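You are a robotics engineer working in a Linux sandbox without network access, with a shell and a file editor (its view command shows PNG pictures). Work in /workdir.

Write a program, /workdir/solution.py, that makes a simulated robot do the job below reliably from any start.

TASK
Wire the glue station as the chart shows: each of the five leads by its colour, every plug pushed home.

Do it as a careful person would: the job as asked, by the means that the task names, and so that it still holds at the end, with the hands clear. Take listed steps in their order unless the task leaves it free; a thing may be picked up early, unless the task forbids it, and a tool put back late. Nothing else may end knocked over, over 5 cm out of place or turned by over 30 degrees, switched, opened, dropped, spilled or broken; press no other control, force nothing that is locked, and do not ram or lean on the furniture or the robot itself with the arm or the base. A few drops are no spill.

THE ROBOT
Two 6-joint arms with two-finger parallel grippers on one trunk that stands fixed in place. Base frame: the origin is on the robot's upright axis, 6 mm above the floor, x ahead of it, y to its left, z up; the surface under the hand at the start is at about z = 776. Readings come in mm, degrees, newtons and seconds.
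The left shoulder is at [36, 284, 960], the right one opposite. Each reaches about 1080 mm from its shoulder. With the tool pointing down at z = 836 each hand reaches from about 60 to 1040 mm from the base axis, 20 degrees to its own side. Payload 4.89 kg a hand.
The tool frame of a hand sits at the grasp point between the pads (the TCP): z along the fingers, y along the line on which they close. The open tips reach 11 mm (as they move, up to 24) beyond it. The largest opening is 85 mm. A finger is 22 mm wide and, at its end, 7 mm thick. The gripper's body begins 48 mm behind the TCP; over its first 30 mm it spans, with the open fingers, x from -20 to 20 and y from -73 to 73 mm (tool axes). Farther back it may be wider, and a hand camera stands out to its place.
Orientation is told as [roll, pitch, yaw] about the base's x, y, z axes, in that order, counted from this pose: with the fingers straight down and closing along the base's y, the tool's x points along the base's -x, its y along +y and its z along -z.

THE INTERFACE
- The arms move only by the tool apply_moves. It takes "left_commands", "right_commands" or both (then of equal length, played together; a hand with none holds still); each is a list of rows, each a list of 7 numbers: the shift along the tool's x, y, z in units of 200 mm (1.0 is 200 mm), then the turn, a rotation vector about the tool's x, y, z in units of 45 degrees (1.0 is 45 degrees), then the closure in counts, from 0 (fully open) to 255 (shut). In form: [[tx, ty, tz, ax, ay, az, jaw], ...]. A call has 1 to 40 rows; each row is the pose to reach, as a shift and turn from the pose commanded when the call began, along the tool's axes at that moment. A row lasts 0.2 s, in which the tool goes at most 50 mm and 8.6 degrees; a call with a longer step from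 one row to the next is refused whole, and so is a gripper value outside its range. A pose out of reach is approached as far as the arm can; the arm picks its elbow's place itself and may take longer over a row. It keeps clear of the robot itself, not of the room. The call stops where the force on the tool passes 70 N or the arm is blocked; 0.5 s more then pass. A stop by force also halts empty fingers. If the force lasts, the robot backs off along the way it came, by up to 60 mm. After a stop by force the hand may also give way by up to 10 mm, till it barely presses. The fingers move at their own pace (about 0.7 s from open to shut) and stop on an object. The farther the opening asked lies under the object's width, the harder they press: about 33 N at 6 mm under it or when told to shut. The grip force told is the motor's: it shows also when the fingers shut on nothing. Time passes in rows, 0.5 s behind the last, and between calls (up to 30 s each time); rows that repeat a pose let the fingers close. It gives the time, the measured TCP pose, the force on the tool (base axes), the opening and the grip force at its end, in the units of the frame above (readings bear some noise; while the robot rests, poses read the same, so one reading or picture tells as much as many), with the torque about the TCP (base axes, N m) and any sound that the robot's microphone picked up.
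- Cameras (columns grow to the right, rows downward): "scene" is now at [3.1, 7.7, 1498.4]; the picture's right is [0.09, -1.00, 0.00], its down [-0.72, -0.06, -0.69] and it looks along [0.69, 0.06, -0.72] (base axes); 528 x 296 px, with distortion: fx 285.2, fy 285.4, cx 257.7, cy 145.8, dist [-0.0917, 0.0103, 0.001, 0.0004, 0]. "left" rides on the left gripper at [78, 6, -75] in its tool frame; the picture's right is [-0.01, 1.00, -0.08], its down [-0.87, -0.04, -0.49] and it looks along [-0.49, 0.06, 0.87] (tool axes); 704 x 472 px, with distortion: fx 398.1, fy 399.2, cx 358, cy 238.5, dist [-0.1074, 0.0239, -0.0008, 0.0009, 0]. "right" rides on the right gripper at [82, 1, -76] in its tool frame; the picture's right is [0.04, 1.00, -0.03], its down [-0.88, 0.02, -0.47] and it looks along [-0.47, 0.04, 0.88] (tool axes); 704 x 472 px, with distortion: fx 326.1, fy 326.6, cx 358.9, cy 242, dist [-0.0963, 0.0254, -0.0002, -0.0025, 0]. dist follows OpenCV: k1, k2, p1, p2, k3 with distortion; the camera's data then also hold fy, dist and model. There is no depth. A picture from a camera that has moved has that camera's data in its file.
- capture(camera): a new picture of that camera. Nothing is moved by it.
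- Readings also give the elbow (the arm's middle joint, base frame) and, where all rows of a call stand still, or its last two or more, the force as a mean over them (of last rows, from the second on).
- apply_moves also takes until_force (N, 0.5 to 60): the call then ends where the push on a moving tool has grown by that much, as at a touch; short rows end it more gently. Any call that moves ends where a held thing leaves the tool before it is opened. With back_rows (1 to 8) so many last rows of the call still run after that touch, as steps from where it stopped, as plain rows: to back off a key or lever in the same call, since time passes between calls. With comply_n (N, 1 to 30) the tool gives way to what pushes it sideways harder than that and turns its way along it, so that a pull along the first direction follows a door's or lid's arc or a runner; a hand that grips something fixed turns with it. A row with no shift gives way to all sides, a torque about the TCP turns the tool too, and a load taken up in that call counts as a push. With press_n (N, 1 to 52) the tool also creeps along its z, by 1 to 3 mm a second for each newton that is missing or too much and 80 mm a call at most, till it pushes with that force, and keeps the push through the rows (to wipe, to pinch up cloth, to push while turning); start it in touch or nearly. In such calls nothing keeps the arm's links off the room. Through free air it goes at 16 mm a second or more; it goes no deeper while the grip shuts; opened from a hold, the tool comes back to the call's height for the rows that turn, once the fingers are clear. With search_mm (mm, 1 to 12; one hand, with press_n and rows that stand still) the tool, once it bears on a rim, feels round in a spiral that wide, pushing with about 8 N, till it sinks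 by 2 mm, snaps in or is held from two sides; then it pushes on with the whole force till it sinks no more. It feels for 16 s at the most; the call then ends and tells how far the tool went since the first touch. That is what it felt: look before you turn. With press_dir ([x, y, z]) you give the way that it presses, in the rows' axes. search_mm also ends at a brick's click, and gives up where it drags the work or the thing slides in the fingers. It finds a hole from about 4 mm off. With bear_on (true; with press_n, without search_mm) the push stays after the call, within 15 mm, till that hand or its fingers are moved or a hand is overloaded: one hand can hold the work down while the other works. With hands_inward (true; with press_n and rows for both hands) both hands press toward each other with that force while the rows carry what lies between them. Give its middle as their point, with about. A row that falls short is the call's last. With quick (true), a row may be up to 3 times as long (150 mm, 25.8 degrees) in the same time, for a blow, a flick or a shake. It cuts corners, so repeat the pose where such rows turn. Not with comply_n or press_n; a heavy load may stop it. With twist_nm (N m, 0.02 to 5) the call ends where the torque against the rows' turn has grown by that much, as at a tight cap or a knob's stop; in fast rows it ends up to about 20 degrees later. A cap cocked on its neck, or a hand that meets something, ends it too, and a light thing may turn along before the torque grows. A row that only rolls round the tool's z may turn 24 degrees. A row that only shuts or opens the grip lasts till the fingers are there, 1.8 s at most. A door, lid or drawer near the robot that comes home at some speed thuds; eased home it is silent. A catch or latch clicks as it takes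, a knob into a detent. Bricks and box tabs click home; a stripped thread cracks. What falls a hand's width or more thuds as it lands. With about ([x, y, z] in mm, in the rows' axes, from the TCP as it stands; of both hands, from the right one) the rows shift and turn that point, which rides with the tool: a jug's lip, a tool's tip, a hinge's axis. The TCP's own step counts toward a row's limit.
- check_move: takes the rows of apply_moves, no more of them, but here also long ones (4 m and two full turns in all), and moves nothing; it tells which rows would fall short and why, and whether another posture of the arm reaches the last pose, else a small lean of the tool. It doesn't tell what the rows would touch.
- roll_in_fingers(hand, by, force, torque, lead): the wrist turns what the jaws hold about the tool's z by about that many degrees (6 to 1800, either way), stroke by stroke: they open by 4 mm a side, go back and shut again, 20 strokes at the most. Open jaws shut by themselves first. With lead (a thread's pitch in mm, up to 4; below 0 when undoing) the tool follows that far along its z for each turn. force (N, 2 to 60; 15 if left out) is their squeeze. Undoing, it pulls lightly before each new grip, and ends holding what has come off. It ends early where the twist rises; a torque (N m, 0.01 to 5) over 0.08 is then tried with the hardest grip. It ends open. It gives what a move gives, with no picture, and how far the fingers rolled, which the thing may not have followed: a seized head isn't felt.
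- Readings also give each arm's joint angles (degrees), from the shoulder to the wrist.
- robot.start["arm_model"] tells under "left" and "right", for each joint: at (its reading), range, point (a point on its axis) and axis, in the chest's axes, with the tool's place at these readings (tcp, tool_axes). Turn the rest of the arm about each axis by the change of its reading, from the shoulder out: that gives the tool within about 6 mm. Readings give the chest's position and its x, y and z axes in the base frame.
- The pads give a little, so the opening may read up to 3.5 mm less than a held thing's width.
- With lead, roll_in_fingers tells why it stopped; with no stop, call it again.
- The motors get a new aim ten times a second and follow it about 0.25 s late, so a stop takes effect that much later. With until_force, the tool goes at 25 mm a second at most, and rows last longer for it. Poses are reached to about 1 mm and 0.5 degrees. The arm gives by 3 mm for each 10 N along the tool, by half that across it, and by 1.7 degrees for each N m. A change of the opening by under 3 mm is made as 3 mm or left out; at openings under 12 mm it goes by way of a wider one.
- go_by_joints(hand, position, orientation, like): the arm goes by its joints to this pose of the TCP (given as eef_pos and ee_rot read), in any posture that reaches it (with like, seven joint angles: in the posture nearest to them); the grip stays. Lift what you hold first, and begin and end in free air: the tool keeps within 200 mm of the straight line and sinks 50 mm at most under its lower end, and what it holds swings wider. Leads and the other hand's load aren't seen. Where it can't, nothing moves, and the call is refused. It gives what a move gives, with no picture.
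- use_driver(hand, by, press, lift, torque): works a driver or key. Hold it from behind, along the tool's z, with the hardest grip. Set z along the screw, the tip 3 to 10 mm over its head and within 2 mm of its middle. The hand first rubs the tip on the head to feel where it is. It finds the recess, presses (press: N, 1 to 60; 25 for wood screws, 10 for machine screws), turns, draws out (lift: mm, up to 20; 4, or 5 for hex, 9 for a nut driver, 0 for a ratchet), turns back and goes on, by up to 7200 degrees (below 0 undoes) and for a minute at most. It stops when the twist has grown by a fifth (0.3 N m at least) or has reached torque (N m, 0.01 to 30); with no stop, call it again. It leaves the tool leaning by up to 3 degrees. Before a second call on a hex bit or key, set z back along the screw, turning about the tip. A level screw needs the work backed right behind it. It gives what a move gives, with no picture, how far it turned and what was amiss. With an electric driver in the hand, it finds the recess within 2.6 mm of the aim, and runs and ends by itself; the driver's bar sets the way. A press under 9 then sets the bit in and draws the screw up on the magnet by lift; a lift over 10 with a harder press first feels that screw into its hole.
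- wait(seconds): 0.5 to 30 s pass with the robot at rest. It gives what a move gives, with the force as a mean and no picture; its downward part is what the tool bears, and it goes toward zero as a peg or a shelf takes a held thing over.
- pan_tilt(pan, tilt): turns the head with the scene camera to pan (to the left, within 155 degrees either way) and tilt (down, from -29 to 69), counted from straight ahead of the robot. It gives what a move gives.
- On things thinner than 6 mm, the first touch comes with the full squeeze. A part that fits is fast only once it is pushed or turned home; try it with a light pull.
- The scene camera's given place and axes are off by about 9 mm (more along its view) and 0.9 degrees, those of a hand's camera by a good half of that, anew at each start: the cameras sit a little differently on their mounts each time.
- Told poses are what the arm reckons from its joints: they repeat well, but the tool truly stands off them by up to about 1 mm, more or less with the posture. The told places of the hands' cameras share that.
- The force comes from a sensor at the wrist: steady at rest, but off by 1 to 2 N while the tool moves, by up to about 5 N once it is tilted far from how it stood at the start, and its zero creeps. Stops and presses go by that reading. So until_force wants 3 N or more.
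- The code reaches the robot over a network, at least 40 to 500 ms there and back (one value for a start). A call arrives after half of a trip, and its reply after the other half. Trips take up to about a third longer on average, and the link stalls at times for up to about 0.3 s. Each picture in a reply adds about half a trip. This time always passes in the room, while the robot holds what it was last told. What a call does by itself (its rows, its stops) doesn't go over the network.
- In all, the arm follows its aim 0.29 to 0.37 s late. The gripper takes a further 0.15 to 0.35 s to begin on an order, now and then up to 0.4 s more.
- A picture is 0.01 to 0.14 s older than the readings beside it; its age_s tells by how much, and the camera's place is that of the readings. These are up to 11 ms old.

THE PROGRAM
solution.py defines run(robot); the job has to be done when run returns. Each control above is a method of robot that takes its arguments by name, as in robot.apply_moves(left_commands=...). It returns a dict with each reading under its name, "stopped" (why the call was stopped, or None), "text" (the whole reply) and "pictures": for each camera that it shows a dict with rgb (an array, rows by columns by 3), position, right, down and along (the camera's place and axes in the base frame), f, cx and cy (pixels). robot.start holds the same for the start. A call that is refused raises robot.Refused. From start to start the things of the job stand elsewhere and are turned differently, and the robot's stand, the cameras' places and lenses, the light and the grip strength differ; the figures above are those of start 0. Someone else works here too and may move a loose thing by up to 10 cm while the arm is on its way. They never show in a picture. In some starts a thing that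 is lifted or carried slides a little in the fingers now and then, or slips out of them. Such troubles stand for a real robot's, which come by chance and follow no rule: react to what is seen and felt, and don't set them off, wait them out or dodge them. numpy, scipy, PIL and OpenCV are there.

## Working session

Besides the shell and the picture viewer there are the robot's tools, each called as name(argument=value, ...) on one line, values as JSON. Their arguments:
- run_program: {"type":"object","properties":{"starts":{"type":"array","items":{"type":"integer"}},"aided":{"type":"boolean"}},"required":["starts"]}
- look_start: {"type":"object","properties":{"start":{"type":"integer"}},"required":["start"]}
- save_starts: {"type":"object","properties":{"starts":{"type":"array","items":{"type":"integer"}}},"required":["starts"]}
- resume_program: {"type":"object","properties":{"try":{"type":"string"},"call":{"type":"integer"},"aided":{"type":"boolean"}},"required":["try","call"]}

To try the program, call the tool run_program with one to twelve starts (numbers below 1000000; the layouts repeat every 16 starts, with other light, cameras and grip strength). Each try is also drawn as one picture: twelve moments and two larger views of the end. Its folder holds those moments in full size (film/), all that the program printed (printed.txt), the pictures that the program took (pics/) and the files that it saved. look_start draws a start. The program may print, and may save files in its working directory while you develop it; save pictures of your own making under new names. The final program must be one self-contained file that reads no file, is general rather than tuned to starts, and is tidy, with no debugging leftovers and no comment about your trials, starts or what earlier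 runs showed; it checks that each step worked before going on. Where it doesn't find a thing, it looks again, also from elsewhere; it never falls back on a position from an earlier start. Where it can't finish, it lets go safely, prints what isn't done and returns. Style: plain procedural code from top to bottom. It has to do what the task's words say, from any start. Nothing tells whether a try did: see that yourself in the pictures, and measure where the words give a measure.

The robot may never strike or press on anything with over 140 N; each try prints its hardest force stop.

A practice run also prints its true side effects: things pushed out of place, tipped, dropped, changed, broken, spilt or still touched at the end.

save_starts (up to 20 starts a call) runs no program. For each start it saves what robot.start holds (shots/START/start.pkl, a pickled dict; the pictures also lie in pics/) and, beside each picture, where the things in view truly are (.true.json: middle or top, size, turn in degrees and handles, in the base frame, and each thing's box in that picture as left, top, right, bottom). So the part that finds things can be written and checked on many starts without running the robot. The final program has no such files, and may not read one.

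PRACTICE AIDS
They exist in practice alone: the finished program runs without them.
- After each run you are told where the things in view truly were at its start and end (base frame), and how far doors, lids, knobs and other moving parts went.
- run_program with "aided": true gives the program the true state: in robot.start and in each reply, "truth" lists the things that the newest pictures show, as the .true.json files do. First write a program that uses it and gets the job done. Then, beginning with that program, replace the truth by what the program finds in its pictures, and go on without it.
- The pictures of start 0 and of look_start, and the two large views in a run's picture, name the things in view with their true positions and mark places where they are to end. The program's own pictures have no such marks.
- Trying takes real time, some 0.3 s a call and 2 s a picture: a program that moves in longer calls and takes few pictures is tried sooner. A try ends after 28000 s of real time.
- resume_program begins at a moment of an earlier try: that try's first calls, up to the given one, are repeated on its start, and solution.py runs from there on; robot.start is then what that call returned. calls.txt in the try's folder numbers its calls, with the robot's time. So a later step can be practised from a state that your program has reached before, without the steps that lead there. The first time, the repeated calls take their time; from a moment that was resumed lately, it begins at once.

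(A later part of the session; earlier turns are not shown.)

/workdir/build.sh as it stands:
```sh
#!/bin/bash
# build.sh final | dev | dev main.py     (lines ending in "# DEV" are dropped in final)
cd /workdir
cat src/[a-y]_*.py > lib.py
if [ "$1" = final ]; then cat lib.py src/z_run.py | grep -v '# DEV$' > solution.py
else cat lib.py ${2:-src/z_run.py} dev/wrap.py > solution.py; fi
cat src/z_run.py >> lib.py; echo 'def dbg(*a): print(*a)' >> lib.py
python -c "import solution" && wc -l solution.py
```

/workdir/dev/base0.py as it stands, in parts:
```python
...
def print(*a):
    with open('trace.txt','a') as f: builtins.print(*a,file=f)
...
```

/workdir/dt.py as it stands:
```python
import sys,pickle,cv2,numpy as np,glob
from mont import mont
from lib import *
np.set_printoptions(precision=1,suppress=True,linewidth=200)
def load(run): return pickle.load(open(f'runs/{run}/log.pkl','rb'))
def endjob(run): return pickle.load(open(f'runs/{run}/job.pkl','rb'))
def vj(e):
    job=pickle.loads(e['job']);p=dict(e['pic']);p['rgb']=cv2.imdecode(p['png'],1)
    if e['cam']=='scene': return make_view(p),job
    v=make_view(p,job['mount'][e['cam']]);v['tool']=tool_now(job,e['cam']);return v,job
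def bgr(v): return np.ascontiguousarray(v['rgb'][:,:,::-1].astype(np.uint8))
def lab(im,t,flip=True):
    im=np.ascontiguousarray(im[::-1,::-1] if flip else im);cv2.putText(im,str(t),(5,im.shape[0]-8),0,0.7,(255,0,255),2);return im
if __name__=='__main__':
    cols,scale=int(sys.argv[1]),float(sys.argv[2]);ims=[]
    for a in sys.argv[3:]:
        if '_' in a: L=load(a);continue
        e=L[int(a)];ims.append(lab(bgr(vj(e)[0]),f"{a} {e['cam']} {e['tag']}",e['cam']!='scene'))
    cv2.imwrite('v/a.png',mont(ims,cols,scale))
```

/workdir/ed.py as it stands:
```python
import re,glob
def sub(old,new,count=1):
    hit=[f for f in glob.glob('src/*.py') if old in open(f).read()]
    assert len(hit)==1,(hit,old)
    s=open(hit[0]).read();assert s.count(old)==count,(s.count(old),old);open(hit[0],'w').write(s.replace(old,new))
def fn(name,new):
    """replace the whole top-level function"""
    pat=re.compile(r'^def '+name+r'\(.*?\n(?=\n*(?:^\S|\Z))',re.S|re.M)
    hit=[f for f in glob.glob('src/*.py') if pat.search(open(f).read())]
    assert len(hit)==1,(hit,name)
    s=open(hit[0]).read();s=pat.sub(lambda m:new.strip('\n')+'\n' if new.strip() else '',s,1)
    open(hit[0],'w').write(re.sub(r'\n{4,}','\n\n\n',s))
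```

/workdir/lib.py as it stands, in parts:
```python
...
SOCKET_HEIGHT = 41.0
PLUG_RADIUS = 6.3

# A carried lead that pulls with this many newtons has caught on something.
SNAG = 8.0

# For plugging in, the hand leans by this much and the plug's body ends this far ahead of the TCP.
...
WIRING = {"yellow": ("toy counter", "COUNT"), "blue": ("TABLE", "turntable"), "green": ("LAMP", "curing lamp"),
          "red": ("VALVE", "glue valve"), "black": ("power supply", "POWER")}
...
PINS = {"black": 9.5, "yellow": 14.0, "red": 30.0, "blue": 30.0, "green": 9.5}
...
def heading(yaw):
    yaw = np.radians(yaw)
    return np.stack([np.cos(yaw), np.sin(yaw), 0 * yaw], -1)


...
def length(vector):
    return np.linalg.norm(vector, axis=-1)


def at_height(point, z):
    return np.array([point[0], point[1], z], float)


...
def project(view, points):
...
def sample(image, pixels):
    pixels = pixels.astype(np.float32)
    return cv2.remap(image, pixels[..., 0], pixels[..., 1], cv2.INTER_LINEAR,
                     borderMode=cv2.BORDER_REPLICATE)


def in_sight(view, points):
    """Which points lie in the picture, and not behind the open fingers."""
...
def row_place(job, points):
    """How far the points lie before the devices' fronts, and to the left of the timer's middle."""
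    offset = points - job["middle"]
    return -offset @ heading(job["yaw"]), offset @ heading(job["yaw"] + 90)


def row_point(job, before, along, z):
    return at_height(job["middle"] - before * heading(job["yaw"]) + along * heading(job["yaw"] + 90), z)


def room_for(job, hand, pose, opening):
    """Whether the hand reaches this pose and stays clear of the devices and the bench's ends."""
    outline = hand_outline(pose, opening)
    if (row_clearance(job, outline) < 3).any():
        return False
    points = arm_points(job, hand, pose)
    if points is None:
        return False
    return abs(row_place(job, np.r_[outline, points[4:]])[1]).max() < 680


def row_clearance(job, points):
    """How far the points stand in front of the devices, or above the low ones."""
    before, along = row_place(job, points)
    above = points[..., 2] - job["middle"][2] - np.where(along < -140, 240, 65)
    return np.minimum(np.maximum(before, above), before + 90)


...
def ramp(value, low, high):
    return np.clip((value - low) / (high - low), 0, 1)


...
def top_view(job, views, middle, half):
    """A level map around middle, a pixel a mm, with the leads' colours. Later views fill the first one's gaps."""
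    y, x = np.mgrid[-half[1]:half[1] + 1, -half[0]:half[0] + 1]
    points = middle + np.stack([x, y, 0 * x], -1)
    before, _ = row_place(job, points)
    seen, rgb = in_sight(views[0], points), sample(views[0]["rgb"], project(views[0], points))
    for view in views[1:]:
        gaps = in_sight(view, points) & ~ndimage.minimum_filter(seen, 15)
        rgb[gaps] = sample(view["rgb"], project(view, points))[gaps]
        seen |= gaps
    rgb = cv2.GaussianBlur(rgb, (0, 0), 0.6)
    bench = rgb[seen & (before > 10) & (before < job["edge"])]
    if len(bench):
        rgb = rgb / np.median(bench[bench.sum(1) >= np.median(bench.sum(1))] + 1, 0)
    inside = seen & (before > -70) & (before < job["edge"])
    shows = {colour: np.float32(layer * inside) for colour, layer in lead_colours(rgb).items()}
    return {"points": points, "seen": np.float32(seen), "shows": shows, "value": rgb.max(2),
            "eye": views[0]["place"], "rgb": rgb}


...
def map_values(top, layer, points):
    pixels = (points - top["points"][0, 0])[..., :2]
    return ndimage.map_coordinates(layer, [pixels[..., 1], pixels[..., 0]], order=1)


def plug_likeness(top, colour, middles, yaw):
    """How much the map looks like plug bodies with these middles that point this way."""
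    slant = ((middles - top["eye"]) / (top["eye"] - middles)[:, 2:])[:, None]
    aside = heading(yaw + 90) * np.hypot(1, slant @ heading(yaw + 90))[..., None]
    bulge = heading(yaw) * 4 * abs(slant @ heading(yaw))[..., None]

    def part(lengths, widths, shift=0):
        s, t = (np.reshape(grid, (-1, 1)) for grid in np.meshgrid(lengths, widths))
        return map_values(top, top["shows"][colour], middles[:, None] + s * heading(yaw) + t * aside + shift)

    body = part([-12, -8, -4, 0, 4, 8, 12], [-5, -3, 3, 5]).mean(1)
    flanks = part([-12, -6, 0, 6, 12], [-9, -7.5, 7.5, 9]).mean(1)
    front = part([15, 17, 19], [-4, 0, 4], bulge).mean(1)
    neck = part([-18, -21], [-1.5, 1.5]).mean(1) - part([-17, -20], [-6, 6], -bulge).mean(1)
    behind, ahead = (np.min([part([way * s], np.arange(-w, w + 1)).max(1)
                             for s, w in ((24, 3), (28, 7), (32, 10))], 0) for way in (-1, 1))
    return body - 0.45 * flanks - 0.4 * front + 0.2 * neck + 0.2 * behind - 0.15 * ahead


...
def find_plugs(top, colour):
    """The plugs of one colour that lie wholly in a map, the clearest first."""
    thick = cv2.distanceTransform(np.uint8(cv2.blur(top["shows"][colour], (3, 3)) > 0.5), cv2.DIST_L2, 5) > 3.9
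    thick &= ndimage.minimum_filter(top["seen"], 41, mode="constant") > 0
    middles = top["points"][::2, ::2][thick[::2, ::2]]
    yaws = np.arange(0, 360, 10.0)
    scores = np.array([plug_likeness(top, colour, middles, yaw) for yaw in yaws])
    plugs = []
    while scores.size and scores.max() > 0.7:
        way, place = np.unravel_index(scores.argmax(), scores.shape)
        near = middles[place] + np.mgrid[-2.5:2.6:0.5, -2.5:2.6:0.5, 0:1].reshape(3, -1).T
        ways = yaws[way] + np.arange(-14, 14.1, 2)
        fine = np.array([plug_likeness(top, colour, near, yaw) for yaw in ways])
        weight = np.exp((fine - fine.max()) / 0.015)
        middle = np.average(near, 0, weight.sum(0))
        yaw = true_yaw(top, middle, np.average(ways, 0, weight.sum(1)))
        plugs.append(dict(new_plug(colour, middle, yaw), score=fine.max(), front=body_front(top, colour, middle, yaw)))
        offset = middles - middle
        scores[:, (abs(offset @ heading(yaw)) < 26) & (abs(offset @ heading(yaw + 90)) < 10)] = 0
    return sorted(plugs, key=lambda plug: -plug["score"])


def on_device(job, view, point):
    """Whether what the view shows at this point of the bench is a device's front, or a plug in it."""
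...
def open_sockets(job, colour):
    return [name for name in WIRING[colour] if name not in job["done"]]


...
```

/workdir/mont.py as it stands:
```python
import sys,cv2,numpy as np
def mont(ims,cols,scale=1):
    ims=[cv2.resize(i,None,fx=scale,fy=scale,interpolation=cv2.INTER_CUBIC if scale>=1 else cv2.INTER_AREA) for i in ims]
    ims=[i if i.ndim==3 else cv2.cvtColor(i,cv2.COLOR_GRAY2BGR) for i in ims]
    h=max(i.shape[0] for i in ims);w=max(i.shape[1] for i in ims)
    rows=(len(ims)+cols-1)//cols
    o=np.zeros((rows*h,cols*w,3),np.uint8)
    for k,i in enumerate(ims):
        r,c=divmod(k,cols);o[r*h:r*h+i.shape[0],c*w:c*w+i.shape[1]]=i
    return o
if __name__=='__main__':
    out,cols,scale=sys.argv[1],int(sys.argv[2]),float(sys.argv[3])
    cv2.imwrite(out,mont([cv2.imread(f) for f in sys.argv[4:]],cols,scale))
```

View /workdir/v/a.png

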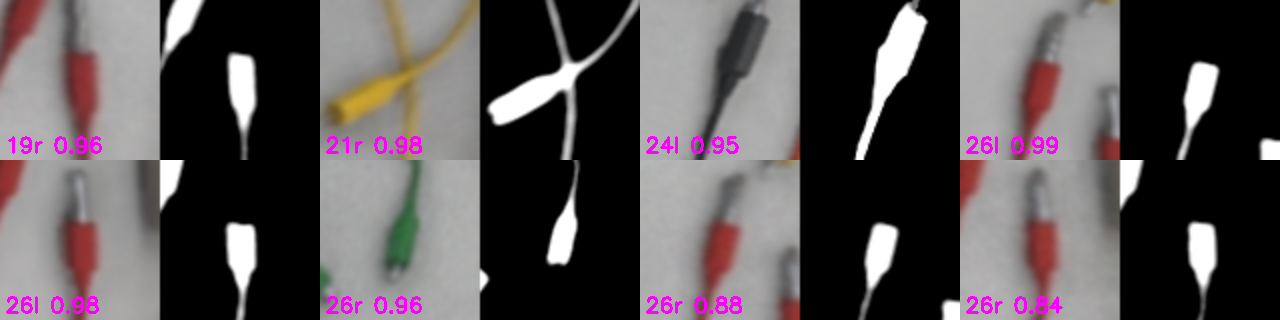

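```bash
cd /workdir && cat > t_det3.py <<'E'
# score statistics of true / false plug detections on aided overviews (cached maps)
from dt import *
import os,lib
from multiprocessing import Pool
def one(r):
    L=load(r[5:]);O=[i for i,e in enumerate(L) if e['tag']=='overview'][2:];out=[]
    for i in O[::3][:6]:
        v,job=vj(L[i]);h=L[i]['cam']
        top=top_view(job,[v],row_point(job,160,0,job['table'][h]+6.3),(290,620))
        for c in WIRING:
            if not open_sockets(job,c): continue
            P=[p for p in find_plugs(top,c) if not on_device(job,v,p['middle'])]
            T=[x for x in L[i]['truth'] if x['name']==c+' plug' and abs(x['centre'][2]-job['table'][h]-8)<14]
            used=set()
            for x in T:
                m=[k for k,p in enumerate(P) if k not in used and length(np.array(x['centre'][:2])-(p['middle']+(PINS[c]-12)/2*heading(p['yaw']))[:2])<9]
                if m: used.add(m[0])
                if map_values(top,ndimage.minimum_filter(top['seen'],45),np.array([x['centre']]))[0]>0.9: out.append((1,P[m[0]]['score'] if m else 0,r[5:],i,c,x['centre']))
            out+=[(0,p['score'],r[5:],i,c,p['middle']) for k,p in enumerate(P) if k not in used]
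    return out
if __name__=='__main__':
    R=sum(Pool(2).map(one,sorted(glob.glob('runs/018_*'))),[])
    pickle.dump(R,open('/tmp/det.pkl','wb'))
    e=[0,0.1,.8,.9,.95,1,1.05,1.1,1.15,1.2,2]
    print(e)
    for t in (1,0): print(t,np.histogram([x[1] for x in R if x[0]==t],e)[0])
E
time python t_det3.py; python - <<'E'
from ed import *
sub('''def plug_likeness(top, colour, middles, yaw):
    """How much the map looks like plug bodies with these middles that point this way."""''','''def plug_likeness(top, colour, middles, yaw, size=0.93):
    """How much the map looks like plug bodies with these middles that point this way."""''')
sub('''middles[:, None] + s * heading(yaw) + t * aside + shift)''','''middles[:, None] + size * s * heading(yaw) + t * aside + shift)''')
sub('''0.2 * neck + 0.2 * behind - 0.15 * ahead''','''0.2 * neck + 0.2 * ramp(behind, 0, 0.6) - 0.15 * ramp(ahead, 0, 0.6)''')
sub('''        fine = np.array([plug_likeness(top, colour, near, yaw) for yaw in ways])
''','''        fine = np.max([[plug_likeness(top, colour, near, yaw, size) for yaw in ways] for size in (0.85, 1)], 0)
''')
E
bash build.sh dev; time python t_det3.py
```

```text
[0, 0.1, 0.8, 0.9, 0.95, 1, 1.05, 1.1, 1.15, 1.2, 2]
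1 [  4   0   5   7   9  14  25  27  29 289]
0 [ 0 18 72 34 21 24  5  2  2  1]
1522 solution.py
[0, 0.1, 0.8, 0.9, 0.95, 1, 1.05, 1.1, 1.15, 1.2, 2]
1 [  4   0   0   1   3  16  18  19  30 318]
0 [ 0  8 76 38 28 24  7  5  2  2]
real	0m33.943s
user	1m3.247s
sys	0m2.275s

real	0m42.809s
user	1m21.257s
sys	0m2.086s
```

```bash
cd /workdir && cat > t_det4.py <<'E'
from dt import *
R=pickle.load(open('/tmp/det.pkl','rb'));ims=[];last=None
for t,s,r,i,c,m in R:
    if (t and s<0.97) or (not t and s>1.0):
        if r!=last: L=load(r);last=r
        v,job=vj(L[i]);p=at_height(m,job['table'][L[i]['cam']]+6.3);u,w=np.mgrid[50:-50:160j,50:-50:160j]
        im=sample(v['rgb'],project(v,p+u[...,None]*heading(job['yaw'])+w[...,None]*heading(job['yaw']+90)))[:,:,::-1]
        im=np.ascontiguousarray(np.uint8(np.clip(im*170/np.median(v['rgb']),0,255)));cv2.putText(im,f"{'T' if t else 'F'} {c[:3]} {s:.2f}",(2,12),0,0.45,(255,0,255),1);ims.append(im)
cv2.imwrite('v/a.png',mont(ims,10,1))
E
python t_det4.py
```

```text
(no output)
```

View /workdir/v/a.png

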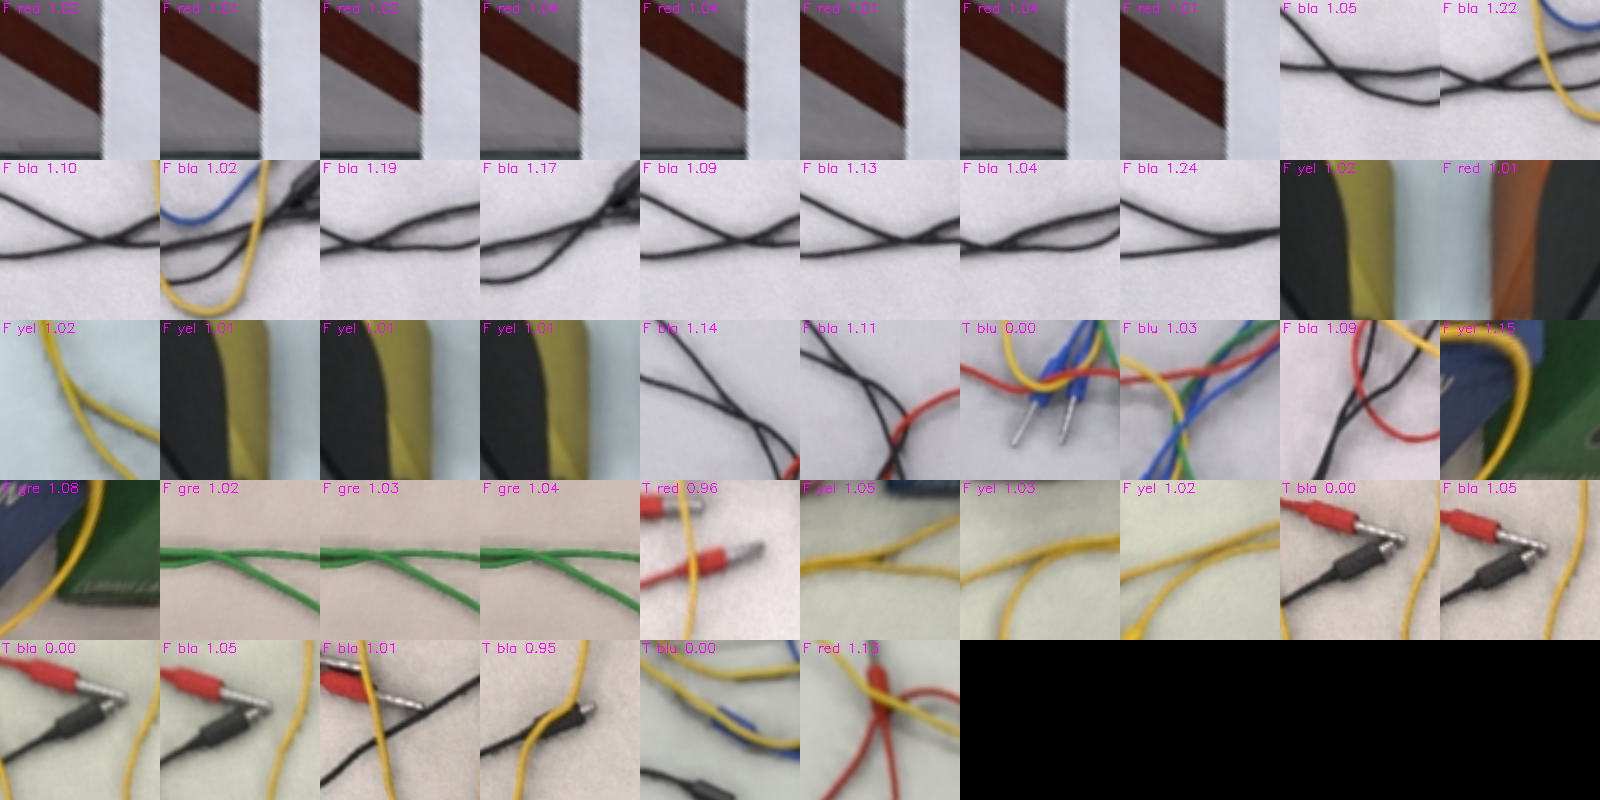

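```bash
cd /workdir && cat > /tmp/t.py <<'E'
import sys;sys.path.insert(0,'/workdir')
from dt import *
ims=[]
for r in sorted(glob.glob('runs/018_*')):
    L=load(r[5:]);O=[i for i,e in enumerate(L) if e['tag']=='overview'];job=endjob(r[5:])
    S=row_place(job,np.array(list(job['sockets']['left'].values())))[1];row=[]
    for side,s in ((1,S.max()),(-1,S.min())):
        b,al=np.mgrid[0:370:2,0:300:2];al=s+side*al
        P=row_point(job,0,0,job['table']['left'])-b[...,None]*heading(job['yaw'])+al[...,None]*heading(job['yaw']+90)
        im=np.zeros(b.shape+(3,))
        for i in O[:12]+[0,1,2,3]:
            v,_=vj(L[i]);m=in_sight(v,P)&(im.sum(2)==0)&((P-v['place'])@v['axes'][:,2]>100);im[m]=sample(v['rgb'],project(v,P))[m]
        im[::6,[50,75,100]]=(255,0,255);row.append(im)
    ims.append(lab(np.uint8(np.hstack(row)[:,:,::-1]),f'{S.max():.0f} {S.min():.0f}',False))
cv2.imwrite('v/a.png',mont(ims,4,1))
E
python /tmp/t.py; python - <<'E'
from ed import *
sub('''    behind, ahead = (np.min([part([way * s], np.arange(-w, w + 1)).max(1)
                             for s, w in ((24, 3), (28, 7), (32, 10))], 0) for way in (-1, 1))
''','''    behind, ahead = (np.min([part([s], np.arange(-w, w + 1)).max(1) for s, w in cuts], 0)
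                     for cuts in (((-24, 3), (-28, 7), (-32, 10)), ((20, 6), (25, 7), (30, 9), (36, 11))))
''')
sub('- 0.15 * ramp(ahead, 0, 0.6)','- 0.22 * ramp(ahead, 0.1, 0.6)')
E
bash build.sh dev; python t_det3.py
```

```text
1522 solution.py
[0, 0.1, 0.8, 0.9, 0.95, 1, 1.05, 1.1, 1.15, 1.2, 2]
1 [  4   0   0   1   6  16  17  19  28 318]
0 [ 0 17 80 26 20 18  5  5  0  2]
```

View /workdir/v/a.png

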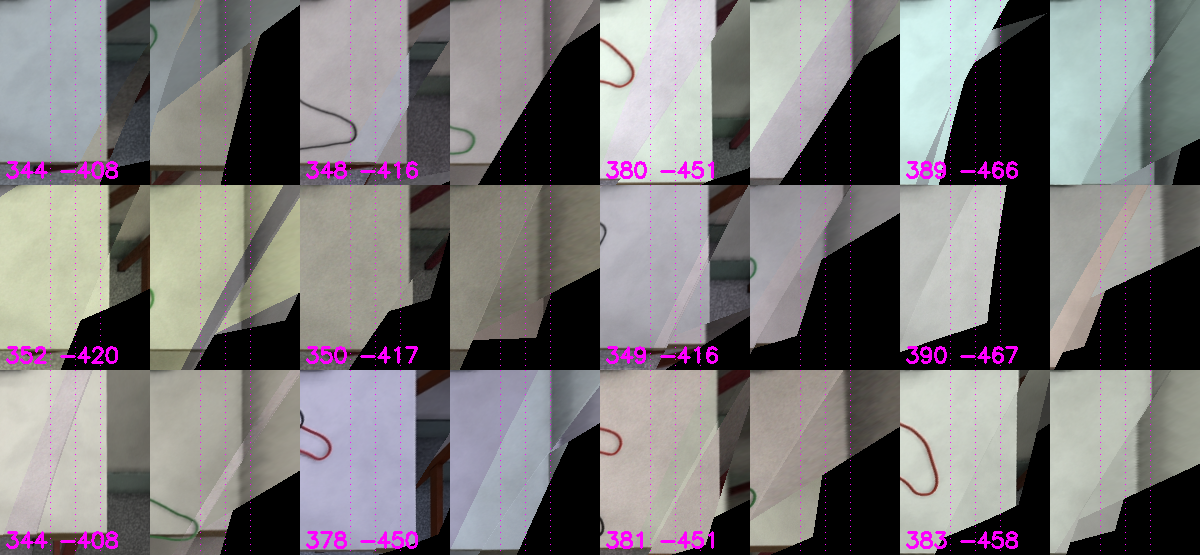

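```bash
cd /workdir && python - <<'E'
from dt import *
for r in sorted(glob.glob('runs/018_*'))+sorted(glob.glob('runs/013_*')):
    job=endjob(r[5:]);S=job['sockets']['left'];sp=length(S['COUNT']-S['VALVE'])
    print(r[5:],f"{sp:.0f}",*[f"{row_place(job,S[n])[1]/sp:.2f}" for n in ('power supply','curing lamp')],f"{job['edge']/sp:.2f}",end=' | ')
E
```

```text
018_start17 173 1.99 -2.36 1.86 | 018_start18 168 2.07 -2.48 1.92 | 018_start19 170 2.24 -2.66 2.09 | 018_start20 182 2.14 -2.56 2.02 | 018_start21 183 1.92 -2.29 1.79 | 018_start22 182 1.93 -2.30 1.81 | 018_start23 162 2.16 -2.58 2.01 | 018_start24 187 2.08 -2.49 1.94 | 018_start26 164 2.10 -2.49 1.99 | 018_start28 180 2.10 -2.50 1.99 | 018_start29 172 2.22 -2.63 2.05 | 018_start30 172 2.23 -2.66 2.12 | 013_start0 178 2.17 -2.59 2.05 | 013_start1 173 1.99 -2.37 1.87 | 013_start11 167 2.24 -2.66 2.08 | 013_start15 177 2.21 -2.63 2.07 | 013_start2 168 2.07 -2.47 1.92 | 013_start3 170 2.24 -2.66 2.09 | 013_start5 183 1.93 -2.29 1.79 | 
```

```bash
cd /workdir && python - <<'E'
from ed import *
sub('''    before, _ = row_place(job, points)
    seen, rgb''','''    before, along = row_place(job, points)
    seen, rgb''')
sub('''    inside = seen & (before > -70) & (before < job["edge"])
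''','''    inside = seen & (before > -70) & (before < job["edge"]) & (abs(along) < BENCH_SHAPE * job["edge"])
''')
sub('''PLUG_RADIUS = 6.3
''','''PLUG_RADIUS = 6.3

# To either side of the timer the bench goes on for at least this many times its free depth.
BENCH_SHAPE = 1.68
''')
sub('''.max() < 680''','''.max() < BENCH_SHAPE * job.get("edge", 340) + 70''')
E
bash build.sh dev
```

```text
1525 solution.py
```

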